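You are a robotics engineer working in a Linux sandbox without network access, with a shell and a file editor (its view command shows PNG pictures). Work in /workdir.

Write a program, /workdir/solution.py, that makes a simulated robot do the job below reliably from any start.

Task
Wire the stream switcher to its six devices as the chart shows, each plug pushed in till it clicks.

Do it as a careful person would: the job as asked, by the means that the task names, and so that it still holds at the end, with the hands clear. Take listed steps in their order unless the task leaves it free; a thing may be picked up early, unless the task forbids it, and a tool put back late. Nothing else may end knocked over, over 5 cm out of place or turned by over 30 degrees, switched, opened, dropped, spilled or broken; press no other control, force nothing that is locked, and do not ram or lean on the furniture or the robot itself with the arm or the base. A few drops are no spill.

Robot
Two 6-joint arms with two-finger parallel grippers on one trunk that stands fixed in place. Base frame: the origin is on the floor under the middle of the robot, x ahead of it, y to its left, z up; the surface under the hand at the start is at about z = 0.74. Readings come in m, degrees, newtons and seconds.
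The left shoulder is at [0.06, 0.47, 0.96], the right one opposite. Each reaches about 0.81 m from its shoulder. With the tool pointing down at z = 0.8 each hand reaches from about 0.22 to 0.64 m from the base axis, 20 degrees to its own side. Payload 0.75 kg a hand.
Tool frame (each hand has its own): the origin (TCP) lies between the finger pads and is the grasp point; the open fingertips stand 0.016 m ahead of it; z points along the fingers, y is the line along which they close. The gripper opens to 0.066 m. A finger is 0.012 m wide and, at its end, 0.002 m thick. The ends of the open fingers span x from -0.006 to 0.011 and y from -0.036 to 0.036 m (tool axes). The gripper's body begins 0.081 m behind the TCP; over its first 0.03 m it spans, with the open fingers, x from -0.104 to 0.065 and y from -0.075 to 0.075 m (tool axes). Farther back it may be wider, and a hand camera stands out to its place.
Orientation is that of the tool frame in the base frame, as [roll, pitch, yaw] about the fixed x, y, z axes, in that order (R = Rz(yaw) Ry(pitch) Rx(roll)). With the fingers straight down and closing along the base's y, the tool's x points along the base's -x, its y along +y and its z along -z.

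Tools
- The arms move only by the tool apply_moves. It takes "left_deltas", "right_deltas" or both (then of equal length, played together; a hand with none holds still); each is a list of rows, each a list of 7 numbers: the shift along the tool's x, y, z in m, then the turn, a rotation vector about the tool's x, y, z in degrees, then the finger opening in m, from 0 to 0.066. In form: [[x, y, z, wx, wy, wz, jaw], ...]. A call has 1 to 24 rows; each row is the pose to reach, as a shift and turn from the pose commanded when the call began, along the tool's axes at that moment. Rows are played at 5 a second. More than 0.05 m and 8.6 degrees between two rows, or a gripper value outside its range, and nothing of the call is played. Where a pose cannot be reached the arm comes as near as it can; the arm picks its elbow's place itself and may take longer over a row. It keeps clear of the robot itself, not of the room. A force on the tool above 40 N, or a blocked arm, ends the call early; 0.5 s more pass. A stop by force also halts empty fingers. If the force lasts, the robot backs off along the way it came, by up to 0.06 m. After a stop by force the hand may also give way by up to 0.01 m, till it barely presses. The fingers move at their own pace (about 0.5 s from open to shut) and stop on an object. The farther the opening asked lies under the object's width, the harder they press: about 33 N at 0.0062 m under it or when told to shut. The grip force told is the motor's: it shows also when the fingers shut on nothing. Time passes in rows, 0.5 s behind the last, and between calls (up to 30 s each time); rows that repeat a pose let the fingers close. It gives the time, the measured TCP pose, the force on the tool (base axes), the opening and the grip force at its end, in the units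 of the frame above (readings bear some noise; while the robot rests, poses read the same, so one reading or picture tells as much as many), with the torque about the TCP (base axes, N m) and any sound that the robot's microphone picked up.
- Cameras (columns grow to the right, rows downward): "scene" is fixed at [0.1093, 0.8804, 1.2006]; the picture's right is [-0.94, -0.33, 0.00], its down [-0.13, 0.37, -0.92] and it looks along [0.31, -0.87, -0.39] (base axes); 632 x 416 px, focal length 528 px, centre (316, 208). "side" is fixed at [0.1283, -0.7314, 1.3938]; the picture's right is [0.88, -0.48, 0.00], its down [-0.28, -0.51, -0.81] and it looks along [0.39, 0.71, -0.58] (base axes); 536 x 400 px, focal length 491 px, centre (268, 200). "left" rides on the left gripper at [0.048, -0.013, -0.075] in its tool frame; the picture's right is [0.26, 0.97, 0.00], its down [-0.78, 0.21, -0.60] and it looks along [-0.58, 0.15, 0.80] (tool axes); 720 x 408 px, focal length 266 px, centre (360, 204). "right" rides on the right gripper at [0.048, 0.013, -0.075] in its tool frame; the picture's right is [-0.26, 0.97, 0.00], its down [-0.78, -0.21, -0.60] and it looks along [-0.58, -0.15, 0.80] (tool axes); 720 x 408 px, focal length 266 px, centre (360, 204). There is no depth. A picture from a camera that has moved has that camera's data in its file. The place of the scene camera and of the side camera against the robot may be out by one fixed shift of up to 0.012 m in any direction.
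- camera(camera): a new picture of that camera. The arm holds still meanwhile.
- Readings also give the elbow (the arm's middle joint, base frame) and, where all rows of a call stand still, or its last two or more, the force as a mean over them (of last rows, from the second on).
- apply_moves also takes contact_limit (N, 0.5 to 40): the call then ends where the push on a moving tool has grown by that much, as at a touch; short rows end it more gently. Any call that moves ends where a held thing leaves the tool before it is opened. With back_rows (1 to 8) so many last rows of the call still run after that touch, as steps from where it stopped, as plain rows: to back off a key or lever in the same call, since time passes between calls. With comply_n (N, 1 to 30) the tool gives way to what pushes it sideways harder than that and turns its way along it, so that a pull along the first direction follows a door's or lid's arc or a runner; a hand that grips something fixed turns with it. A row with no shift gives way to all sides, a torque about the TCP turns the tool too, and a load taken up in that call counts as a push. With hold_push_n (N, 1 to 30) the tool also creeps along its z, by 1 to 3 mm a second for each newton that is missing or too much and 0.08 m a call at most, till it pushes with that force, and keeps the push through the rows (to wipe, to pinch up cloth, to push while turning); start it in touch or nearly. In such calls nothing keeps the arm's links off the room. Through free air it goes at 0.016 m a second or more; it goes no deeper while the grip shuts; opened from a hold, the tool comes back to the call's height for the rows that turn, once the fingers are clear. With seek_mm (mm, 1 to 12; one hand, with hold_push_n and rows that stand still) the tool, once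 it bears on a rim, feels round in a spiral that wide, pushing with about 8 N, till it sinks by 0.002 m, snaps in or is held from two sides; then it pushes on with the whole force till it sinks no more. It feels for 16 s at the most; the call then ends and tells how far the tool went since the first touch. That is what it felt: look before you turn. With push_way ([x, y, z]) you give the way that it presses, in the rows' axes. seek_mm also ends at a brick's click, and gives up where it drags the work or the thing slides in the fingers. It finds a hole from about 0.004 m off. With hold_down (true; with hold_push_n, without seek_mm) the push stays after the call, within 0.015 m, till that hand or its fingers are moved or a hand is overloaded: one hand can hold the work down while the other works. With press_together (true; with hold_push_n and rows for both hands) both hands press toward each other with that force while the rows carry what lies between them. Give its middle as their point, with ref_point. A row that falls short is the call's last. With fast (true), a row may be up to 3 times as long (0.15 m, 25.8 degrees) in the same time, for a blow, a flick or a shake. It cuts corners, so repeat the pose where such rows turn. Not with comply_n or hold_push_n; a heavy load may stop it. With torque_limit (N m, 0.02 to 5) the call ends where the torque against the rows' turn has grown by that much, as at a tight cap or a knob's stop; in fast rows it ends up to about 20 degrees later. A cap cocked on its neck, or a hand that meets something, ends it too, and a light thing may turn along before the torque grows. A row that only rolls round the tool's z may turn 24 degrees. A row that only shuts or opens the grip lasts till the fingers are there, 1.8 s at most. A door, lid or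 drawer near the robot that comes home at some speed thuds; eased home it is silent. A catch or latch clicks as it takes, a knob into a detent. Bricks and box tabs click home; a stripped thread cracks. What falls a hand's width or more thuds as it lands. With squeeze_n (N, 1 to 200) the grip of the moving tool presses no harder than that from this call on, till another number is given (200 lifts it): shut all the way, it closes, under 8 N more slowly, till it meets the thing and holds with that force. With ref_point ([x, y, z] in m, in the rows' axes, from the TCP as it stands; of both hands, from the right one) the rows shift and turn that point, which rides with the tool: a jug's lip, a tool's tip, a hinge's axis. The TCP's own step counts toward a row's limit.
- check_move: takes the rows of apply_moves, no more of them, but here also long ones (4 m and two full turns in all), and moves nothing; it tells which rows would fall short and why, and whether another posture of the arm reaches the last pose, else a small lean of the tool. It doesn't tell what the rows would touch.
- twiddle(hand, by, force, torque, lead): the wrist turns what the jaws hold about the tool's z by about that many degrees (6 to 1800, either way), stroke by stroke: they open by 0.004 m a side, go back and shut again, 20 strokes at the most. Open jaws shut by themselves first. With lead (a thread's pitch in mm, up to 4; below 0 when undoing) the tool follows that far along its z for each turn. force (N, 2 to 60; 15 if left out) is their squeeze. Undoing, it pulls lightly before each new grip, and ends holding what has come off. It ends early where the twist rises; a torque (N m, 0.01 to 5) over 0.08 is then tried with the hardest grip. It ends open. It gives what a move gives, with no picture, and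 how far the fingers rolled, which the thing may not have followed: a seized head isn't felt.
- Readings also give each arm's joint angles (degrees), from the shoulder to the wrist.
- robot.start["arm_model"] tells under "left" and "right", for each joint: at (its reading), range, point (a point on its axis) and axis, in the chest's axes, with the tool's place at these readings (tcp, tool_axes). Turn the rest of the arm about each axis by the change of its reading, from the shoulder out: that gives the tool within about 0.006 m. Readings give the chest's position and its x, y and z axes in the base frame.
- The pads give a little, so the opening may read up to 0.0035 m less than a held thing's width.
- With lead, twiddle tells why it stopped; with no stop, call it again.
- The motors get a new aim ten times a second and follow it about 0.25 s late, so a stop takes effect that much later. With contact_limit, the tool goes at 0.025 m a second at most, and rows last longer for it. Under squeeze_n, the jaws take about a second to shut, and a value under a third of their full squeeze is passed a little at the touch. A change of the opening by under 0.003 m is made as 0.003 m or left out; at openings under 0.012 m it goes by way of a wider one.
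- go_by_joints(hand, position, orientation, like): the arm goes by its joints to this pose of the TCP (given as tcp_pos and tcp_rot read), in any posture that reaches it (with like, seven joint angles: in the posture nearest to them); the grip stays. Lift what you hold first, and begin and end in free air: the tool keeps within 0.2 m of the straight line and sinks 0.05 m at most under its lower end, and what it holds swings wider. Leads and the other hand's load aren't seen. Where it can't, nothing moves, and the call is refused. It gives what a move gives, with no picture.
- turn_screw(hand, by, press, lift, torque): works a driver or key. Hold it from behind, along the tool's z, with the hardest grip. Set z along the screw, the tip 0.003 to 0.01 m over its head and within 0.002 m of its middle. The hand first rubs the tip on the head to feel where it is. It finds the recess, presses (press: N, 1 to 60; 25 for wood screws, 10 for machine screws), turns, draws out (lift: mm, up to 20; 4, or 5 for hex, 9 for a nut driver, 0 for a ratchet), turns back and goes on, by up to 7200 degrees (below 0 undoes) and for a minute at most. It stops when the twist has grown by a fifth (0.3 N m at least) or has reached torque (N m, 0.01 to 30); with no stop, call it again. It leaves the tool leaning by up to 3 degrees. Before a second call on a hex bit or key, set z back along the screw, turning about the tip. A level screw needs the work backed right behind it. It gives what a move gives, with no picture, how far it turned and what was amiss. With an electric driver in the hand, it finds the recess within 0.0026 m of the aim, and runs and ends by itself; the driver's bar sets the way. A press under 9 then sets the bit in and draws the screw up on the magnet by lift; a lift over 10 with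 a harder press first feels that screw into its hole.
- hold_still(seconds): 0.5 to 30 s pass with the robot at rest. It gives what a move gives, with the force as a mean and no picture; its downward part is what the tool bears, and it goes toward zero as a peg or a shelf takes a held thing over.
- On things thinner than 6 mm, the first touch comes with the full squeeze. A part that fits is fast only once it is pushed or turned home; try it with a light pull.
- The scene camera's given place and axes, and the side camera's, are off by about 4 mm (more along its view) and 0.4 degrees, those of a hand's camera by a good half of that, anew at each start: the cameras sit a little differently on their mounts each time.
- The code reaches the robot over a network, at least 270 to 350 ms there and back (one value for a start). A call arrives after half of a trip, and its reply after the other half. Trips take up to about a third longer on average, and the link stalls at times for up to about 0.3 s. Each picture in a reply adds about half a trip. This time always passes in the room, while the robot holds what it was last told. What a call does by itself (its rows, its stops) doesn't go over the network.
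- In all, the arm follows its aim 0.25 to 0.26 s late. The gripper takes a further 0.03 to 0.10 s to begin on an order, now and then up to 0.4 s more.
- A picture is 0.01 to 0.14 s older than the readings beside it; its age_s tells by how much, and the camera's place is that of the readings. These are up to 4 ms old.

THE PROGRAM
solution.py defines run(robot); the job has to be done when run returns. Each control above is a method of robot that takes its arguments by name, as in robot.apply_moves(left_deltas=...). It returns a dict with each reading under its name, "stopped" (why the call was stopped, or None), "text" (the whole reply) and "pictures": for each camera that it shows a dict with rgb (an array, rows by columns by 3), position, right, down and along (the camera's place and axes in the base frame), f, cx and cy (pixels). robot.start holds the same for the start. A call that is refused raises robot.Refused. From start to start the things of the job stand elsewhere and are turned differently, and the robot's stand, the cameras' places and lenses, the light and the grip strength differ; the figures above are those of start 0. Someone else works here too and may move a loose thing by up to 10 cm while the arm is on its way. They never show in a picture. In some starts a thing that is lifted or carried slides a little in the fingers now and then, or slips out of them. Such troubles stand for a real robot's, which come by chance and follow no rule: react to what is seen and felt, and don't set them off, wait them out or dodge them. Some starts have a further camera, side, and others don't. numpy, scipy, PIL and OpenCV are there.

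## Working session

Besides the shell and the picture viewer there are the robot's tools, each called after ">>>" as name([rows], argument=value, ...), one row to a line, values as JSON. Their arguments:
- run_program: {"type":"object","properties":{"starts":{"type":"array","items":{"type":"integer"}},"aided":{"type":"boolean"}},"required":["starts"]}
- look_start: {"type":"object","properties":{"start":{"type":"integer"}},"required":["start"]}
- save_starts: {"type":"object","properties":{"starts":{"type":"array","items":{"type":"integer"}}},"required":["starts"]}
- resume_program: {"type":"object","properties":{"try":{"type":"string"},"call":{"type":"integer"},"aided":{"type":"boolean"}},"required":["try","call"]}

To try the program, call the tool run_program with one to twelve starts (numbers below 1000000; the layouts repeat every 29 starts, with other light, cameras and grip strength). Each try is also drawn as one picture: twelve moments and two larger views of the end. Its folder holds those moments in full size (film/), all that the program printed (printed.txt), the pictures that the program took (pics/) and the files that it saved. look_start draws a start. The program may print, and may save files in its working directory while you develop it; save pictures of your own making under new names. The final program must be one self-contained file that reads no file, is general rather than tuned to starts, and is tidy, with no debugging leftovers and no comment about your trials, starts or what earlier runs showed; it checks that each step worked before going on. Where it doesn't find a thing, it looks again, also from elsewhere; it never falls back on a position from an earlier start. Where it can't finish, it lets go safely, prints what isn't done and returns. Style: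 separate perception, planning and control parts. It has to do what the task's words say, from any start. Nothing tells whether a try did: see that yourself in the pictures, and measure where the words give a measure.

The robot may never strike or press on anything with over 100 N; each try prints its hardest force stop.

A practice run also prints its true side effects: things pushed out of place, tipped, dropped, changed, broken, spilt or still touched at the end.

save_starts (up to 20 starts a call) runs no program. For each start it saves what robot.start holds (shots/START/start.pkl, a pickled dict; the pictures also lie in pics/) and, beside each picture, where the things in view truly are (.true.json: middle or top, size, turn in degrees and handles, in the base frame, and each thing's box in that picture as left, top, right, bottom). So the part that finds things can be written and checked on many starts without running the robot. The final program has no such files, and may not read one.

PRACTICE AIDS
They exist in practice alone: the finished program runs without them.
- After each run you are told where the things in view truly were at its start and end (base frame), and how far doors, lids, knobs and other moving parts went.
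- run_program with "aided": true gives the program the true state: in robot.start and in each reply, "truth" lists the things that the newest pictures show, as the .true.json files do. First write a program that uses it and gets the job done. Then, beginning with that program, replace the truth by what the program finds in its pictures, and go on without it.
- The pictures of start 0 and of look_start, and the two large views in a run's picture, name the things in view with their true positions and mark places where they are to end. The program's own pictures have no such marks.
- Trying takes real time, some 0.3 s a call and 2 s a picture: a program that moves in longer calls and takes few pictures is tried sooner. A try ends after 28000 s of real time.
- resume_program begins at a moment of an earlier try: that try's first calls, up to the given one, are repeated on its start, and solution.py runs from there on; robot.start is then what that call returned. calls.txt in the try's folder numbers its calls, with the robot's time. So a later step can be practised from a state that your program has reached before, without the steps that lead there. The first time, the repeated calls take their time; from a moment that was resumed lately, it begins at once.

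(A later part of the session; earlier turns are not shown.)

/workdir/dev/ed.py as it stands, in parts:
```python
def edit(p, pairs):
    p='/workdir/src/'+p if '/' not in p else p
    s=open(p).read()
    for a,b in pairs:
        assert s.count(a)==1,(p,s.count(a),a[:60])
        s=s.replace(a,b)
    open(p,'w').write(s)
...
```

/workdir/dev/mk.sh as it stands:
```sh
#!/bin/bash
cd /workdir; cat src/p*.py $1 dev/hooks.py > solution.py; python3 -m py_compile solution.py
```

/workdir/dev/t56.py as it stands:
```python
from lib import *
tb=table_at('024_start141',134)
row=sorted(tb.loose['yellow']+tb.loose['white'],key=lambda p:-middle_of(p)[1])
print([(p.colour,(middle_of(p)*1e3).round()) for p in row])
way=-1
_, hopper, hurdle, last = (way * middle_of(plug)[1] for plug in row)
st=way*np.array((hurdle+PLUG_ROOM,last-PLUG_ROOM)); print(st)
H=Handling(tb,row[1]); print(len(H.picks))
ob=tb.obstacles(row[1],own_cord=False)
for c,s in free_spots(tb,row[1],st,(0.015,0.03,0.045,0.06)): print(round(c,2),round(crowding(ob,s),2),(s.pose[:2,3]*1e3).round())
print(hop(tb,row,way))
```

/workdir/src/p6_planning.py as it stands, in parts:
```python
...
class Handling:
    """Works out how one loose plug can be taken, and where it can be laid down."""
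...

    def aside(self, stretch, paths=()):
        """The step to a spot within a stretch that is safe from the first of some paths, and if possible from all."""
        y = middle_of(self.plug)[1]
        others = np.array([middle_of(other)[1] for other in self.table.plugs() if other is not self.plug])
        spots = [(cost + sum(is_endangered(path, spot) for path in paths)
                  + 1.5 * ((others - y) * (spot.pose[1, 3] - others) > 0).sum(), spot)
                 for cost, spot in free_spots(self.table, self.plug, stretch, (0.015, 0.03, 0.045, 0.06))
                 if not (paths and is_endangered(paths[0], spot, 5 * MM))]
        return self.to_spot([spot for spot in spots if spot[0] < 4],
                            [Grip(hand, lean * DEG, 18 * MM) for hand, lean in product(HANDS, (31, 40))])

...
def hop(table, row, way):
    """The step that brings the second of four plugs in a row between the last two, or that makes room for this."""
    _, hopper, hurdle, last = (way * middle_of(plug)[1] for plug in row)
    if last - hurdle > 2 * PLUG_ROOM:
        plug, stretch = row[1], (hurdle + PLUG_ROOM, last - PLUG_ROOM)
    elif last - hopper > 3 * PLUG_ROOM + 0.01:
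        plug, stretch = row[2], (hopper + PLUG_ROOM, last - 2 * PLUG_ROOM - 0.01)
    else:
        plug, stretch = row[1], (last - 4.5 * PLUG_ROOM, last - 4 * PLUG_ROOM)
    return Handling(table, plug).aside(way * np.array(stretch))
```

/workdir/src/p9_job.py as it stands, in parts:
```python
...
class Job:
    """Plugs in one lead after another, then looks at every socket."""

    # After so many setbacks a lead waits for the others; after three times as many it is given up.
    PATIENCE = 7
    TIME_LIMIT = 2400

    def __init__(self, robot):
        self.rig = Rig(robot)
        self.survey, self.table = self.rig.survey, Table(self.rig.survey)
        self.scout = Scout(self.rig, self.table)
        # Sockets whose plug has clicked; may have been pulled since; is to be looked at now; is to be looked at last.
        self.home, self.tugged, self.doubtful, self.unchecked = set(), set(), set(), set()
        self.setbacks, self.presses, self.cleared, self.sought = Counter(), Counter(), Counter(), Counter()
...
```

```bash
cd /workdir && cat src/p5*.py
```

```text
# ---------------------------------------------------------------- perception: plugs
# A plug's state is its shift and turn about the middle of its body, and the blur (pixels) by
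# which it looks thicker than it is. Its pose is in the base frame or, while held, in the tool's.

MIDDLE = frame((-17 * MM, 0, 0))
UNITS = np.array([MM, MM, MM, DEG, DEG, DEG, 1])
GUESSED = UNITS * [8, 8, 2.5, 4, 5, 15, 0.3]
LYING_FLAT = UNITS * [5, 5, 0.6, 1, 1.2, 8, 0.3]
ROLLED = UNITS * [5, 5, 1.5, 10, 5, 8, 0.3]
NEW_VIEW = UNITS * [2, 2, 0.8, 1, 1, 3, 0.3]
GRASPED_FLAT = UNITS * [3, 0.6, 0.4, 1.2, 0.8, 1.5, 0.3]
GRASPED = UNITS * [3, 0.6, 1.5, 1.2, 4, 1.5, 0.3]
IN_SOCKET = UNITS * [4, 1, 0.5, 1, 1, 2, 0.3]
ASKEW_IN_SOCKET = UNITS * [4, 4, 0.5, 8, 3, 6, 0.3]
STEADY = UNITS * [0.12, 0.15, 0.12, 0.4, 0.4, 0.4, 0.3]
PUSHED_BACK = UNITS * [3, 0.1, 0.05, 0.1, 0.1, 0.1, 0.3]
TIPPED = UNITS * [0.4, 0.15, 0.4, 0.4, 8, 0.4, 0.3]
SLID = UNITS * [4, 0.3, 3, 1, 5, 1, 0.2]

# share: how much of its outline a picture bears out; seen: how much is in view; engaged: its tip is in a socket.
Plug = namedtuple("Plug", "colour pose doubt blur share seen engaged", defaults=(np.zeros((7, 7)), 0, 0, 0, False))


def middle_of(plug):
    return (plug.pose @ MIDDLE)[:3, 3]


def tip_of(plug):
    return plug.pose @ frame((tip_length(plug.colour), 0, 0))


def shifted(plug, pose):
    """A plug carried over into another frame."""
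    return plug._replace(pose=pose @ plug.pose)


def lying(colour, x, y, heading):
    return Plug(colour, level((x, y, TABLE + CHART[colour].body[2] * MM / 2), heading))


def flattened(plug):
    return lying(plug.colour, *plug.pose[:2, 3], heading_of(plug.pose))


def seated(plug):
    """A plug set level at the height of the sockets."""
    return Plug(plug.colour, level((*plug.pose[:2, 3], SOCKET_HEIGHT), heading_of(plug.pose)), engaged=True)


def rolled(plug, roll):
    """A plug that rests on one of its long edges."""
    pose = flattened(plug).pose @ frame(turn=(roll, 0, 0))
    return Plug(plug.colour, raised(pose, TABLE - place(pose, plug_pieces(plug.colour)[0])[:, 2].min()))


def reversed_plug(plug):
    return Plug(plug.colour, flattened(plug).pose @ MIDDLE @ level((0, 0, 0), np.pi) @ inverse(MIDDLE))


def is_sunk(plug):
    """Whether a pose would put a plug into the table."""
    return place(plug.pose, plug_pieces(plug.colour)[0])[:, 2].min() < TABLE - 2.5 * MM


def squared(plug):
    """A plug in the tool's frame, set square between the pads."""
    (x, _, z), axis = middle_of(plug), plug.pose[:3, 0]
    pose = frame((x, 0, z)) @ inverse(leaning(np.arctan2(axis[2], -axis[0]))) @ inverse(MIDDLE)
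    return Plug(plug.colour, pose, engaged=plug.engaged)


def plug_edges(sight, tone, hidden, plug, pose, reach):
    body, boot, tip = plug_pieces(plug.colour)
    neck, beyond = sight.outline(boot, pose, 2.5), hidden | sight.cover([body], pose, 2)
    sides = neck[0][:, 0] > boot[:, 0].min() + MM
    edges = [sight.edges(tone, sight.outline(body, pose, 2.5), hidden | sight.cover([boot], pose, 2), reach),
             sight.edges(tone, [part[sides] for part in neck], beyond, reach)]
    if tip_length(plug.colour) > 0.02 and not plug.engaged:
        point = sight.outline(tip, pose, 1)
        end = point[0][:, 0] > tip_length(plug.colour) - 2 * MM
        edges.append(sight.edges(sight.grey, [part[end] for part in point], beyond, min(reach, 5), 0))
    return join(edges)


def fit_plug(sight, camera, plug, drift, reaches=(8, 5, 3, 2), pitch=0.0):
    """Refine a plug that may have drifted by so much; it is given in the same frame as the camera."""
    tone, hidden = sight.tone(plug.colour), sight.hidden | sight.other_leads(plug.colour)
    seen_from = inverse(camera) @ plug.pose @ MIDDLE
    per_pixel = length(seen_from[:3, 3]) / sight.focal / (np.array(CHART[plug.colour].body) * MM / 2)

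    def poses_of(state):
        return [seen_from @ twist(state) @ np.diag([*(1 + state[6] * per_pixel), 1]) @ inverse(MIDDLE)]

    prior = Estimate(np.r_[np.zeros(6), plug.blur], plug.doubt + np.diag(drift ** 2))
    (state, doubt), [(good, expected)] = fit_edges(
        sight, prior, poses_of, lambda poses, reach: [plug_edges(sight, tone, hidden, plug, poses[0], reach)],
        reaches, prior.value + [0, 0, 0, 0, pitch, 0, 0])
    pose = seen_from @ twist(state) @ inverse(MIDDLE)
    pixels = sight.outline(plug_pieces(plug.colour)[0], pose)[1]
    seen = sight.shows(pixels, hidden).sum() / max(len(pixels), 1)
    return Plug(plug.colour, camera @ pose, doubt, state[6], good / max(expected, 1), seen, plug.engaged)


def preferred(likely, others, margin):
    """The best of the likely fits, unless another one is better by a margin."""
    best = max(likely, key=merit)
    return max([best] + [other for other in others if merit(other) > merit(best) + margin], key=merit)


def fit_resting(sight, camera, plug):
    """A plug seen again from nearer; on the table it most likely lies flat."""
    plug = plug._replace(blur=0)
    fits = [fit_plug(sight, camera, plug, NEW_VIEW), fit_plug(sight, camera, plug, GUESSED, (16, 10, 6, 3, 2))]
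    if plug.engaged:
        return preferred(fits[:1], fits[1:], 0.1)
    flat = [fit_plug(sight, camera, flattened(plug), LYING_FLAT, reaches)
            for reaches in ((7, 4, 3, 2), (14, 9, 5, 3, 2))]
    best = preferred(flat, [fit for fit in fits if not is_sunk(fit)], 0.08)
    _, width, height = CHART[plug.colour].body
    rolls = () if best.share > 0.88 else (0, 30, -30) if width == height else (0, 30, -30, 60, -60, 90)
    fits = [fit_plug(sight, camera, rolled(plug, roll * DEG), ROLLED, (10, 6, 4, 3, 2)) for roll in rolls]
    return preferred([best], [fit for fit in fits if not is_sunk(fit)], 0.12)


def fit_grasped(sight, mount, tool, plug):
    """A plug just taken, in the tool's frame; it may have lain flat or with one end up."""
    reaches, seen = (10, 6, 4, 3, 2), squared(shifted(plug, inverse(tool)))
    fits = [fit_plug(sight, mount, seen, GRASPED, reaches, pitch * DEG) for pitch in (0, 6, -6)]
    if middle_of(plug)[2] - middle_of(flattened(plug))[2] > 2 * MM or abs(plug.pose[2, 0]) > 4 * DEG:
        return preferred(fits[:1], fits[1:], 0.05)
    seen = squared(shifted(flattened(plug), inverse(tool)))
    flat = [fit_plug(sight, mount, seen, GRASPED_FLAT, reaches[first:]) for first in (0, 2)]
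    return preferred(flat, [fit for fit in fits if not is_sunk(shifted(fit, tool))], 0.12)


def is_slip(mount, first, second):
    """Whether a held plug can have moved so, and visibly; along the camera's view, little can be seen."""
    ends = [(0, 0, 0), (-BODY * MM, 0, 0)]
    before, after = (place(plug.pose, ends) - mount[:3, 3] for plug in (first, second))
    across = (length(np.cross(after, before)) / length(before)).max()
    return 0.6 * MM < across < 5.5 * MM and length(untwist(inverse(first.pose) @ second.pose)[3:]) < 10 * DEG


def fit_held(sight, mount, grasped):
    """The held plug as it was grasped, unless the picture shows that it has slid; also tells whether it has."""
    grasped = grasped._replace(doubt=np.zeros((7, 7)))
    steady = fit_plug(sight, mount, grasped, STEADY * (0.1 if grasped.engaged else 1) ** (UNITS < 1), (4, 3, 2))
    if steady.share > 0.85:
        return steady, False
    tipped = [(TIPPED, (7, 4, 3, 2), pitch) for pitch in (0, 6, -6)]
    if grasped.engaged:
        trials = [([(PUSHED_BACK, (7, 4, 3, 2), 0)], 0.17), (tipped, 0.35)]
    else:
        trials = [(tipped, 0.17), ([(SLID, (7, 4, 3, 2), 0), (SLID, (20, 13, 8, 4, 3, 2), 0)], 0.17)]
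    best = steady
    for trial, margin in trials:
        fits = [fit_plug(sight, mount, grasped, drift, reaches, pitch * DEG) for drift, reaches, pitch in trial]
        best = preferred([best], [fit for fit in fits if fit.share > 0.75 and is_slip(mount, grasped, fit)], margin)
    return best, best is not steady


def is_reversed(survey, sight, plug):
    """Whether a plug fits better the other way round, with its cord where its tip was thought to be."""
    if merit(fit_plug(sight, survey.camera(sight), reversed_plug(plug), LYING_FLAT)) < merit(plug) + 0.04:
        return False
    cords = Plan(survey, sight, Plan.FLAT).likeness(plug.colour)
    return taken(cords, plug, np.arange(12, 24) * MM, np.arange(-5, 6) * MM).max(0).mean() > 0.5


def lies_over(sight, mount, plug):
    """Whether another lead lies on a held plug between the fingers or before them; glare looks like a white one."""
    _, width, height = CHART[plug.colour].body
    top = np.vstack([section((width - 2, 0), x) for x in (-1, -18)]) + [0, 0, height * MM / 2]
    top, rear = (sight.cover([face], inverse(mount) @ plug.pose, 0) > sight.hidden
                 for face in (top, section((width - 4, height - 4), -BODY)))
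    coloured = cv2.erode(sight.other_leads(plug.colour), disc(7))
    pale = (sight.likeness("white") > 0.5) & (plug.colour != "white")
    return coloured[top].sum() > 20 or min(pale[top].sum(), pale[rear].sum()) > 40


def seat_of(survey, sight, box, colour):
    """The plug in a socket as a picture shows it, or None; and whether the socket is seen to be open."""
    camera, socket = survey.camera(sight), survey.socket(box, colour)
    guesses = [Plug(colour, socket @ frame((-gap, 0, 0)), engaged=True)
               for gap in np.arange(0, tip_length(colour), 4 * MM)]
    plug = preferred([fit_plug(sight, camera, guess, IN_SOCKET, (5, 3, 2)) for guess in guesses],
                     [fit_plug(sight, camera, guess, ASKEW_IN_SOCKET, (14, 8, 5, 3, 2)) for guess in guesses], 0.12)
    pose = inverse(camera) @ socket
    hole = sight.edges(sight.grey, sight.outline(section(CHART[colour].socket, -0.3), pose, 1.5), sight.hidden, 2, -1)
    found = plug.share > 0.7 and plug.seen > 0.5
    return plug if found else None, not found and sight.agreement(hole, pose) > max(0.75 * hole.expected, 5)


def refind_by_plug(survey, sight, box, colour):
    """Look for a box that has been pulled away by the plug that sticks in it; tells whether it was found."""
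    camera, fingers = survey.camera(sight), sight.hidden
    plan = Plan(survey, sight, (SOCKET_HEIGHT, SOCKET_HEIGHT), beyond=0.03)
    for _, guess in plan.plug_guesses(colour, plan.likeness(colour)):
        plug = fit_plug(sight, camera, seated(guess), LYING_FLAT)
        moves = survey.moves_to(box, colour, *plug.pose[:2, 3], (heading_of(plug.pose), survey.part(box)[2]))
        covered = sight.cover(plug_pieces(colour), inverse(camera) @ plug.pose, 4)
        sight.hidden = fingers | sight.other_leads(None) | covered
        found = plug.share > 0.75 and survey.follow(sight, box, moves, (3 * MM, 3 * MM, 6 * DEG), 0.85)
        sight.hidden = fingers
        if found:
            return True
    return False


class Plan:
    """The table in one picture, as seen from straight above; rows run along x, columns along y."""

    CELL = 1.5 * MM
    CORNER = np.array([0.14, -0.72])
    SHAPE = (320, 960)
    # The plan's height at the boxes and away from them: for leads that lie loose, and for plugged-in ones.
    FLAT, HANGING = (TABLE + 8 * MM, TABLE + 8 * MM), (SOCKET_HEIGHT, TABLE + 8 * MM)

    def __init__(self, survey, sight, heights, beyond=0.0):
        """The plan ends at the fronts of the boxes, or so far beyond them."""
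        cells = self.CORNER + np.moveaxis(np.indices(self.SHAPE), 0, -1) * self.CELL
        before = survey.fronts(cells[0, :, 1]) + beyond - cells[..., 0]
        points = place(inverse(survey.camera(sight)), np.dstack([cells, np.interp(before, (0.05, 0.13), heights)]))
        self.sight, self.pixels = sight, sight.project(points)
        self.shown = sight.shows(self.pixels, sight.hidden) & (points[..., 2] > 0.03)
        self.seen = self.shown & (length(points) < 0.42) & (before > 0)

    @classmethod
    def cells(cls, points):
        """Columns and rows of points on the table."""
        return ((points[..., :2] - cls.CORNER) / cls.CELL)[..., ::-1] + 0.5

    def likeness(self, colour):
        likeness = sample(self.sight.likeness(colour), self.pixels) * self.seen
        if colour not in HUES:
            grey = sample(self.sight.grey, self.pixels)
            bare = np.float32(likeness > 0.7)
            filled = np.where(bare, grey, cv2.blur(grey * bare, (31, 31)) / (cv2.blur(bare, (31, 31)) + 1e-6))
            ground = cv2.medianBlur(np.uint8(np.clip(filled, 0, 255)), 41)
            likeness *= np.clip((grey / (ground + 5.0) - 1.08) / 0.17, 0, 1)
        return likeness

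    def plug_guesses(self, colour, likeness):
        """Scores and plugs for the thick patches of a colour that have a cord at one end only."""
        size = CHART[colour].body
        thick = cv2.morphologyEx(likeness, cv2.MORPH_OPEN, disc(5))
        along, across = np.meshgrid(np.arange(-size[0] - 24, 14, 1.5), np.arange(-19.5, 20, 1.5))
        body = (along > -size[0]) & (along < 0) & (abs(across) < size[1] / 2)
        cord = (along < -size[0] - 3) & (abs(across) < 3)
        clear = ((abs(across) > size[1] / 2 + 4) & (abs(across) < size[1] / 2 + 9) & (along < 0)
                 | (along > 5) & (abs(across) < size[1] / 2))
        headings = np.arange(-18, 18) * 10 * DEG
        ways = np.c_[np.cos(headings), np.sin(headings)][:, None]
        sides = ways[..., ::-1] * [-1, 1]
        parts = [(image, MM * (ways * along[part, None] + sides * across[part, None]), weight)
                 for image, part, weight in ((thick, body, 1), (likeness, cord, 0.5), (likeness, clear, -1))]
        patches, guesses = cv2.blur(thick, (7, 7)), []
        while patches.max() > 0.35 and len(guesses) < 6:
            row, column = np.unravel_index(patches.argmax(), self.SHAPE)
            cv2.circle(patches, (int(column), int(row)), 9, 0, -1)
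            trials = []
            for ahead, aside in product(range(3, size[0], 3), (-3, 0, 3)):
                fronts = self.CORNER + self.CELL * np.array([row, column]) + MM * (ahead * ways + aside * sides)
                score = sum(weight * sample(image, self.cells(fronts + offsets)).mean(1)
                            for image, offsets, weight in parts)
                trials.append((score.max(), *fronts[score.argmax(), 0], headings[score.argmax()]))
            guesses.append(max(trials))
        return [(score, lying(colour, *spot)) for score, *spot in guesses if score > 0.4]

    def shows_way(self, plug, likeness):
        """Whether a plug's cord is seen, or else that none leaves its front: a metal tip looks like a cord's start."""
        cord = taken(likeness, plug, np.arange(-BODY - 30, -BODY - 12) * MM, np.arange(-12, 13) * MM)
        return cord.sum() > 25 or taken(np.float32(self.shown), plug, np.arange(12, 25) * MM, [0]).mean() > 0.5


def taken(plan, plug, along, across):
    """What a plan holds on a grid in a plug's frame."""
    grid = np.dstack([*np.meshgrid(along, across), np.zeros((len(across), len(along)))])
    return sample(plan, Plan.cells(place(flattened(plug).pose, grid)))


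class Table:
    """What lies on the table: the loose plugs of each lead and the cords."""

    def __init__(self, survey):
        self.survey = survey
        self.loose = {colour: [] for colour in CHART}
        self.cords = {colour: np.zeros(Plan.SHAPE, np.float32) for colour in CHART}
        self.last_seen = {colour: np.array([0.42, 0.0]) for colour in CHART}
        self.fresh, self.seen = [], np.zeros(Plan.SHAPE, bool)

    def doubt_all(self):
        """Note that anything may have moved since it was seen."""
        self.fresh, self.seen = [], np.zeros(Plan.SHAPE, bool)

    def plugs(self):
        return sum(self.loose.values(), [])

    def open_sockets(self, colour):
        """The boxes that still want a plug of this lead, from left to right."""
        boxes = [box for box in ("switcher", CHART[colour].device)
                 if box in self.survey.known and (box, colour) not in self.survey.filled]
        return sorted(boxes, key=lambda box: -self.survey.socket(box, colour)[1, 3])

    def wanted(self, colour):
        """How many plugs of a lead are in no socket."""
        return 2 - sum(lead == colour for _, lead in self.survey.filled)

    def misses(self, colour):
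        return len(self.loose[colour]) < self.wanted(colour)

    def is_fresh(self, plug):
        return any(plug is other for other in self.fresh)

    def forget(self, plug):
        self.last_seen[plug.colour] = middle_of(plug)[:2]
        self.loose[plug.colour] = [other for other in self.loose[plug.colour] if other is not plug]

    def turn_round(self, plug):
        """Note that a close look has shown a plug to lie the other way round."""
        self.forget(plug)
        self.fresh.append(reversed_plug(plug)._replace(share=1, seen=1))
        self.loose[plug.colour].append(self.fresh[-1])

    def middle(self, colour):
        """Where (y) a lead's loose plugs lie."""
        return np.mean([middle_of(plug)[1] for plug in self.loose[colour]])

    def update(self, sight):
        """Take in a picture from above."""
        camera, fingers = self.survey.camera(sight), sight.hidden

        def cover(plugs, parts=slice(None)):
            pieces = [place(plug.pose, piece) for plug in plugs for piece in plug_pieces(plug.colour)[parts]]
            return sight.cover(pieces, inverse(camera), 3)

        sight.hidden = fingers | self.survey.filled_mask(sight)
        flat, hanging = (Plan(self.survey, sight, heights) for heights in (Plan.FLAT, Plan.HANGING))
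        sight.hidden, tips, self.seen = fingers, np.zeros_like(fingers), self.seen | flat.seen
        for colour in (*HUES, "white"):
            wanted = self.wanted(colour)
            plan = flat if wanted else hanging
            likeness = plan.likeness(colour)
            found = find_plugs(sight, camera, plan, colour, likeness)[:wanted] if wanted else []
            self.merge(colour, found, plan, wanted)
            tips |= cover(found, slice(2, 3))
            explained = cover(found) | tips * (colour == "white")
            self.cords[colour][plan.seen] = (likeness * (1 - sample(explained, plan.pixels)))[plan.seen]

    def merge(self, colour, found, plan, wanted):
        """Put newly found plugs in the place of those that the picture should have shown."""
        kept = []
        for old in self.loose[colour]:
            twin = next((new for new in found if length(middle_of(new) - middle_of(old)) < 0.015), None)
            outline = plan.cells(place(old.pose, plug_pieces(colour)[0]))[None]
            if twin is None and (self.is_fresh(old) or sample(np.float32(plan.seen), outline).mean() < 0.9):
                kept.append(old)
            elif twin is None:
                self.last_seen[colour] = middle_of(old)[:2]
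            elif self.is_fresh(old) and merit(old) > merit(twin):
                found = [old if new is twin else new for new in found]
        self.fresh += found
        self.loose[colour] = sorted(found + kept, key=lambda plug: -merit(plug) - 0.2 * self.is_fresh(plug))[:wanted]

    def obstacles(self, plug, own_cord=True):
        """Plan of the cords and of all plugs but one; those in sockets stand high and count as wider."""
        obstacles = np.max([cords for colour, cords in self.cords.items() if own_cord or colour != plug.colour], 0)
        pieces = [place(other.pose, piece) for other in self.plugs() if other is not plug
                  for piece in plug_pieces(other.colour)]
        for box, colour in self.survey.filled:
            body = [section((CHART[colour].body[1] + 12, 0), x) for x in (0, -BODY - 4)]
            outline = np.vstack([*body, section((12, 0), -BODY - 3 * BOOT)])
            pieces.append(place(self.survey.socket(box, colour), outline))
        for piece in pieces:
            cv2.fillConvexPoly(obstacles, cv2.convexHull(np.int32(Plan.cells(piece))), 1.5)
        return obstacles


def merit(plug):
    return plug.share * (0.5 + 0.5 * plug.seen)


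def find_plugs(sight, camera, plan, colour, likeness):
    """The plugs of one colour that lie on the table in a picture, the surest first."""
    fits = [(score, fit_plug(sight, camera, guess, GUESSED)) for score, guess in plan.plug_guesses(colour, likeness)]
    plugs = []
    for score, plug in sorted(fits, key=lambda fit: -fit[0] - merit(fit[1])):
        if (plug.share > 0.6 and plug.seen > 0.55 and score + merit(plug) > 1.35 and plan.shows_way(plug, likeness)
                and all(length(middle_of(plug) - middle_of(other)) > 0.012 for other in plugs)):
            plugs.append(plug)
    return plugs


# ---------------------------------------------------------------- perception: cords
# A cord is a list of knots. A knot's place is a plug-like frame on the cord that heads for the plug
# from whose front its distance is counted.

Knot = namedtuple("Knot", "distance place")
KNOT_PITCH = 10 * MM


def trace_cord(table, plug):
    """Follow a plug's cord over its whole length, on the best guess where it is hidden."""
    own = table.cords[plug.colour] * table.seen
    others = np.max([cords for colour, cords in table.cords.items() if colour != plug.colour], 0)
    hidden = np.maximum(cv2.dilate(others, disc(3)), ~table.seen)
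    worth = np.maximum(2 * cv2.GaussianBlur(own, (0, 0), 1) - 0.8, 0.9 * hidden - 0.8)
    turns, asides = np.arange(-32, 33, 8) * DEG, np.arange(-12, 13, 2) * MM
    starts = place(flattened(plug).pose, [(-(BODY + BOOT - 1) * MM, aside, 0) for aside in asides])
    paths = np.c_[starts[:, :2], np.full(len(starts), heading_of(plug.pose))][:, None]
    scores = -(asides / (12 * MM if plug.engaged else 3 * MM)) ** 2
    for _ in range(round(CORD * MM / KNOT_PITCH)):
        ends, bends = np.repeat(paths[:, -1], len(turns), 0), np.tile(turns, len(paths))
        ends[:, 2] += bends
        steps = -KNOT_PITCH * np.c_[np.cos(ends[:, 2]), np.sin(ends[:, 2])]
        along = ends[:, None, :2] + steps[:, None] * [[1 / 3], [2 / 3], [1]]
        ends[:, :2] += steps
        scores = np.repeat(scores, len(turns)) + sample(worth, Plan.cells(along)).mean(1) - 1.5 * bends ** 2
        best = np.argsort(-scores)
        _, distinct = np.unique(np.round(ends[best] / (2.5 * MM, 2.5 * MM, 16 * DEG)), axis=0, return_index=True)
        best = best[np.sort(distinct)[:400]]
        paths, scores = np.hstack([paths[best // len(turns)], ends[best, None]]), scores[best]
    return [Knot((BODY + BOOT - 1) * MM + k * KNOT_PITCH, lying(plug.colour, *end)) for k, end in enumerate(paths[0])]


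def far_end(cord):
    """The plug at the other end of a cord, and the cord as it runs from there."""
    whole, about = (2 * (BODY + BOOT) + CORD) * MM, level((0, 0, 0), np.pi)
    cord = [Knot(whole - distance, Plug(here.colour, here.pose @ about)) for distance, here in reversed(cord)]
    return Plug(cord[0].place.colour, cord[0].place.pose @ frame((cord[0].distance, 0, 0))), cord


def cord_likeness(cords, here):
    """How clearly a plan shows a cord at a place, with nothing of its colour beside it."""
    profile = taken(cords, here, np.arange(-8, 9, 2) * MM, np.array([-1.5, 0, 1.5, -7, 7]) * MM).mean(1)
    return profile[:3].mean() - profile[3:].mean()


def cords_near(plan, here):
    """Places on a lead's cord round a place where it was seen before, the likeliest first."""
    cords, found = plan.likeness(here.colour), []
    for along in np.arange(-12, 13, 6) * MM:
        options = [(Plug(here.colour, here.pose @ level((along, aside, 0), turn)), 12 * abs(aside) + 0.15 * abs(turn))
                   for aside, turn in product(np.arange(-20, 21) * MM, np.arange(-40, 41, 10) * DEG)]
        found.append(max(((cord_likeness(cords, option) - cost - 10 * abs(along), option) for option, cost in options),
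                         key=lambda entry: entry[0]))
    return [option for score, option in sorted(found, key=lambda entry: -entry[0]) if score > 0.25]


def underpasses(cords, others):
    """The places (x) at which plans show one lead to end on both sides of another."""
    count, labels, sizes, _ = cv2.connectedComponentsWithStats(np.uint8(cords > 0.5))
    distances = [Plan.CELL * cv2.distanceTransform(np.uint8(labels != label), cv2.DIST_L2, 3)
                 for label in range(1, count) if sizes[label, cv2.CC_STAT_AREA] > 30]
    places = []
    for first, second in combinations(distances, 2):
        gap = (first + second).min()
        bridge = (first + second < gap + MM) & (np.minimum(first, second) > gap / 4)
        if gap < 0.018 and bridge.any() and others[bridge].mean() > 0.4:
            places.append(Plan.CORNER[0] + Plan.CELL * np.nonzero(bridge)[0].mean())
    return places


def hook_in(plan, colours):
    """Two leads if each is seen to pass once under the other, first the one that is on top nearer the plugs."""
    first, second = (plan.likeness(colour) for colour in colours)
    places = underpasses(first, second), underpasses(second, first)
    if len(places[0]) == len(places[1]) == 1 and abs(places[0][0] - places[1][0]) > 0.02:
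        return colours if places[0] < places[1] else colours[::-1]
    return None
```

```bash
cd /workdir && cat dev/ed.py; cd dev && time python3 t56.py; cat hooks.py | head -120
```

```text
def edit(p, pairs):
    p='/workdir/src/'+p if '/' not in p else p
    s=open(p).read()
    for a,b in pairs:
        assert s.count(a)==1,(p,s.count(a),a[:60])
        s=s.replace(a,b)
    open(p,'w').write(s)
def span(p,a,b,new):
    p='/workdir/src/'+p if '/' not in p else p
    s=open(p).read(); i=s.index(a); j=s.index(b,i) if b else len(s); open(p,'w').write(s[:i]+new+s[j:])
[('yellow', array([415., 370., 746.])), ('white', array([479., 295., 745.])), ('yellow', array([476., 252., 747.])), ('white', array([458., 188., 746.]))]
[0.2248 0.2149]
34
4.71 4.18 [509. 225.]
5.93 5.52 [494. 225.]
5.6 5.19 [479. 225.]
4.63 4.1 [464. 225.]
2.69 2.11 [509. 215.]
4.84 4.38 [494. 215.]
6.72 6.26 [479. 215.]
6.18 5.61 [464. 215.]
None

# ---- dev hooks
import pickle as _pk, traceback as _tb, time as _time
_LOG = []; _N = [0]; _P = [-1]
np.set_printoptions(precision=4, suppress=True, linewidth=200)
_DBG = open('dbg.txt', 'w')
def dbg(*a): print(*a, file=_DBG, flush=True)
def _f(T): return f"{(T[:3,3]*1e3).round(1)}{np.degrees(Rotation.from_matrix(T[:3,:3]).as_euler('xyz')).round(1)}"
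def _p(p): return f"{p.colour[0]}({p.pose[0,3]*1e3:.0f},{p.pose[1,3]*1e3:.0f},{np.degrees(heading_of(p.pose)):.0f})"
def _o(o): return f"{(o[:3]*1e3).round(1)}{np.degrees(o[3:]).round(1)}"
def _wrap(owner, name, before=None, after=None):
    old = owner[name] if isinstance(owner, dict) else getattr(owner, name)
    def new(*a, **k):
        if before: before(*a, **k)
        r = old(*a, **k)
        if after: after(r, *a, **k)
        return r
    owner.__setitem__(name, new) if isinstance(owner, dict) else setattr(owner, name, new)
def _sb(self, m): Exception.__init__(self, m); dbg('!!', f'#{_N[0]}', str(m)[:90])
Setback.__init__ = _sb
def _step(job, r): dbg(f"== #{_N[0]} {r.box or ('spot' if r.grip.back else 'drag')} {_p(r.plug)} z{middle_of(r.plug)[2]*1e3:.0f} s{r.plug.share:.2f} {r.grip.hand[0]} lean{np.degrees(r.grip.lean):.0f} back{r.grip.back*1e3:.0f} gap{r.gap*1e3:.0f} pull{r.pull*1e3:.0f} {_p(r.spot) if r.spot else ''}")
_wrap(Job, 'arm_for', _step)
_wrap(Job, 'work_on', lambda j, c, later: dbg('  map', ' '.join(_p(p) + ('*' if j.table.is_fresh(p) else '') for p in j.table.plugs()), '|', c, ''.join(x[0] for x in later)))
_wrap(Scout, 'search', None, lambda r, s, c, *a: dbg('!!', f'#{_N[0]}', 'search', c, r))
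_wrap(Scout, 'look_round', None, lambda r, s: dbg('boxes', {b: (s.survey.part(b) * [1e3, 1e3, 57.3]).round().tolist() for b in s.survey.known}))
_wrap(Plugging, 'line_up', None, lambda r, s, w: dbg(f"   lined h{w[2]*1e3:.1f} {_o(s.offset)}"))
_wrap(Plugging, 'thrust', None, lambda r, s, o, f, *a: dbg(f"    push ff{f} {_o(s.offset)} u{(s.unseen*1e3).round(1)}"))
_wrap(Plugging, 'rock', None, lambda r, s, o, f: dbg(f"    push ff{f} {_o(s.offset)} u{(s.unseen*1e3).round(1)} rock"))
_wrap(Plugging, 'rub', None, lambda r, s, o: dbg(f"    rub {_o(s.offset)} u{(s.unseen*1e3).round(1)}"))
_wrap(Plugging, 'enter', None, lambda r, s, o: dbg(f"   entered {r} {_o(s.offset)} u{(s.unseen*1e3).round(1)}"))
_wrap(Plugging, 'run', None, lambda r, s: s.clicked or dbg('!!', f'#{_N[0]}', 'left in', _o(s.offset)))
_wrap(Handling, 'to_socket', None, lambda r, s, b: r or dbg('!!', f'#{_N[0]}', 'no route', _p(s.plug), len(s.picks)))
_wrap(Handling, 'aside', None, lambda r, s, *b: r or dbg('!!', f'#{_N[0]}', 'no aside', _p(s.plug)))
_wrap(globals(), 'lies_over', None, lambda r, *a: r and dbg('!!', f'#{_N[0]}', 'lies over'))
_wrap(Scout, 'find_hooks', None, lambda r, s: dbg('!!', f'#{_N[0]}', 'hooks', r))
_wrap(globals(), 'underpasses', None, lambda r, *a: dbg('    under', np.round(r, 3)))
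_wrap(globals(), 'hop', lambda t, row, way: dbg('  map', ' '.join(_p(p) for p in row), '| hop', way))
_wrap(Job, 'unhook', None, lambda r, j, a, b: dbg('!!', f'#{_N[0]}', 'unhooked', ' '.join(_p(p) for p in j.table.loose[a] + j.table.loose[b])))
Job.TIME_LIMIT = 2000
_wrap(Job, 'uncover', lambda j, c: dbg('!!', f'#{_N[0]}', 'uncover', c))
_wrap(globals(), 'sight_cord', None, lambda r, a, old, g: dbg('    cord', _p(r), 'from', _p(old)))
def _last(): return [e for e in _LOG if e['kind'] == 'look'][-1]
def _seat(r, S, s, b, c):
    if r[0]: _last()['plugs'].append((c, inverse(S.camera(s)) @ r[0].pose))
    dbg('?? ', f'#{_N[0]}', b[:3], c[0], f"{_o(untwist(inverse(S.socket(b, c)) @ r[0].pose))} s{r[0].share:.2f} seen{r[0].seen:.2f}" if r[0] else 'none', 'OPEN' if r[1] else '')
_wrap(globals(), 'seat_of', None, _seat)
def _sp(p, arm, old): _last()['plugs'].append((p.colour, inverse(_last()['cam']) @ p.pose)); dbg(f"    sight {_f(p.pose)} s{p.share:.2f} seen{p.seen:.2f} b{p.blur:.2f} from {_f(old.pose)}")
_wrap(globals(), 'sight_plug', None, _sp)
def _gr(p, s, m, t, old): _last()['plugs'].append((p.colour, inverse(m) @ p.pose)); _last()['grasp'] = tuple(old); dbg(f"    grasped {_f(p.pose)} s{p.share:.2f} b{p.blur:.2f} sd{np.sqrt(p.doubt[4,4])/DEG:.1f} from {_f(inverse(t) @ old.pose)}")
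_wrap(globals(), 'fit_grasped', None, _gr)
_call = Rig.call; _H = ['left']
def _lcall(self, control, **a):
    _N[0] += 1
    try: r = _call(self, control, **a)
    except Refusal as e: raise
    if control == 'camera':
        _P[0] += 1
        return r
    extra = [l for l in r['text'].split('\n') if not l.startswith(('left_', 'right_', 'chest', 'time', 'left joints allow', 'right joints allow', 'stops so far', 'stopped in'))]
    _LOG.append(dict(kind='call', n=_N[0], control=control, args=a, reply={k: v for k, v in r.items() if k not in ('pictures',)},
                     aim={h: x.aim for h, x in self.arms.items()}, pose={h: x.pose for h, x in self.arms.items()}))
    h = a.get('hand') or ('left' if 'left_deltas' in a else 'right' if 'right_deltas' in a else _H[0]); _H[0] = h
    dbg(f"  #{_N[0]} t{r['time']:.0f} {h[0]}{control[0]} {(self.arms[h].pose[:3, 3]*1e3).round(1)} F{r[h+'_contact_force']} w{r[h+'_gripper_width']*1e3:.1f} {'STOP ' + r['stopped'][15:130] if r['stopped'] else ''} {str(extra)[:200] if extra else ''}")
    return r
Rig.call = _lcall
_wrap(Arm, 'still_picture', lambda s: _S.__setitem__(0, _P[0]), lambda r, s: _P[0] - _S[0] > 1 and dbg('~~ retaken', _P[0] - _S[0] - 1)); _S = [0]
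_look = Arm.look
def _llook(self, *a):
    before = Estimate(*[x.copy() for x in self.rig.survey.estimate]); was = self.grasped
    s = _look(self, *a); S = self.rig.survey; s.n = _N[0]
    _LOG.append(dict(kind='look', pic=_P[0], n=_N[0], hand=s.hand, joints=s.joints, jaw=s.jaw, cam=S.camera(s), mount=S.mount(s.hand), tool=S.tool_in(s), fits=s.fits,
                     boxes={b: S.box(b) for b in S.known}, before=tuple(before), known=list(S.known), filled=set(S.filled), plugs=[], args=a))
    if self.held: _LOG[-1]['plugs'].append((self.held.colour, inverse(S.mount(s.hand)) @ self.held.pose)); _LOG[-1]['held'] = tuple(self.held); _LOG[-1]['was'] = tuple(was)
    dbg(f"  look {s.n}", {k[:3]: round(float(v), 2) for k, v in s.fits.items()}, (S.part(a[0]) * [1e3, 1e3, 57.3]).round(1) if a else '',
        f"held {_f(self.held.pose)} s{self.held.share:.2f} b{self.held.blur:.2f}{' slid' if self.grasped.pose is not was.pose else ''}{' eng' if was.engaged else ''}" if self.held else '')
    return s
Arm.look = _llook
def _upd(r, self, s):
    e = _last(); e['scan'] = True
    e['plugs'] += [(p.colour, inverse(e['cam']) @ p.pose) for p in self.plugs() if self.is_fresh(p)]
_wrap(Table, 'update', None, _upd)
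_run = run
def run(robot):
    t = _time.time()
    try: _run(robot)
    except Exception: dbg(_tb.format_exc()); print("EXC", _tb.format_exc()[-300:])
    finally: _pk.dump(_LOG, open('log.pkl', 'wb')); dbg('real', round(_time.time() - t), 'cpu', round(_time.process_time()), 'calls', _N[0])
real	0m1.839s
user	0m1.921s
sys	0m0.090s
```

```bash
cd /workdir && python3 - <<'E'
import sys; sys.path.insert(0,'dev')
from ed import edit
edit('p6_planning.py',[
("    def aside(self, stretch, paths=()):","    def aside(self, stretch, paths=(), dearest=4):"),
("spot for spot in spots if spot[0] < 4],","spot for spot in spots if spot[0] < dearest],"),
("    return Handling(table, plug).aside(way * np.array(stretch))","    return Handling(table, plug).aside(way * np.array(stretch), dearest=9)"),
])
edit('p9_job.py',[("TIME_LIMIT = 2400","TIME_LIMIT = 3600")])
E
cd dev; python3 t56.py | tail -3 | cut -c1-300; cd ..; grep -l "no aside" runs/02[2-5]*/dbg.txt | while read f; do echo $f; grep -B2 -A1 "no aside" $f | grep -E "map|no aside|unhooked" | cut -c1-170; done | head -80
```

```text
       [0., 0., 0., 0., 0., 0., 0.],
       [0., 0., 0., 0., 0., 0., 0.],
       [0., 0., 0., 0., 0., 0., 0.]]), blur=0, share=0, seen=0, engaged=False))
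runs/022_start110/dbg.txt
!! #153 unhooked g(460,-64,1) g(433,-198,-17) r(453,-24,20) r(391,4,20)
  map y(415,221,33)* y(378,283,34) r(453,-24,20)* r(391,4,20)* p(401,395,-35) p(440,452,-34) w(398,71,4)* w(394,141,1)* b(398,-258,26)* b(423,-321,27)* g(460,-64,1)* g(43
!! #153 no aside r(391,4,20)
runs/022_start112/dbg.txt
  map y(502,262,-0)* y(491,351,7)* p(458,518,-16)* p(448,453,-4)* b(460,-142,-13)* b(447,-211,-13) g(511,-14,-4)* g(446,-104,-16)* | green bpy
!! #451 no aside y(491,351,7)
runs/022_start70/dbg.txt
  map y(460,307,-10) y(429,245,-19) r(529,-27,3)* r(472,-2,44)* p(451,437,-19) p(403,389,-14) w(483,88,-20)* w(509,153,-17)* b(491,-318,-32)* b(457,-377,-32)* | white pyr
!! #263 no aside r(472,-2,44)
runs/022_start81/dbg.txt
!! #149 unhooked g(445,-65,0) g(433,-198,-19) r(441,-29,14) r(394,4,10)
  map y(377,283,35) y(416,224,33) r(441,-29,14)* r(394,4,10)* p(401,395,-33) w(397,70,4)* w(394,140,1)* b(397,-256,30)* b(422,-320,26)* g(445,-65,0)* g(433,-198,-19)* | w
!! #149 no aside r(394,4,10)
runs/024_start141/dbg.txt
  map y(429,378,31) w(496,295,1) y(493,254,6) w(475,186,-6) | hop -1.0
!! #134 no aside w(496,295,1)
!! #134 unhooked y(429,378,31) y(493,254,6) w(496,295,1) w(475,186,-6)
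  map y(429,378,31)* y(493,254,6)* r(440,136,1)* r(442,67,1)* p(450,452,-7)* p(461,522,-7)* w(496,295,1)* w(475,186,-6)* b(444,-212,-11) b(457,-144,-12) g(453,-33,-9) g(4
!! #134 no aside w(475,186,-6)
```

```bash
cd /workdir && sed -i 's/^Job.TIME_LIMIT = 2000/Job.TIME_LIMIT = 2600/; s/lambda r, s, \*b: r or dbg/lambda r, s, *b, **k: r or dbg/' dev/hooks.py && grep -n "no aside" dev/hooks.py && dev/mk.sh
```

```text
33:_wrap(Handling, 'aside', None, lambda r, s, *b, **k: r or dbg('!!', f'#{_N[0]}', 'no aside', _p(s.plug)))
```

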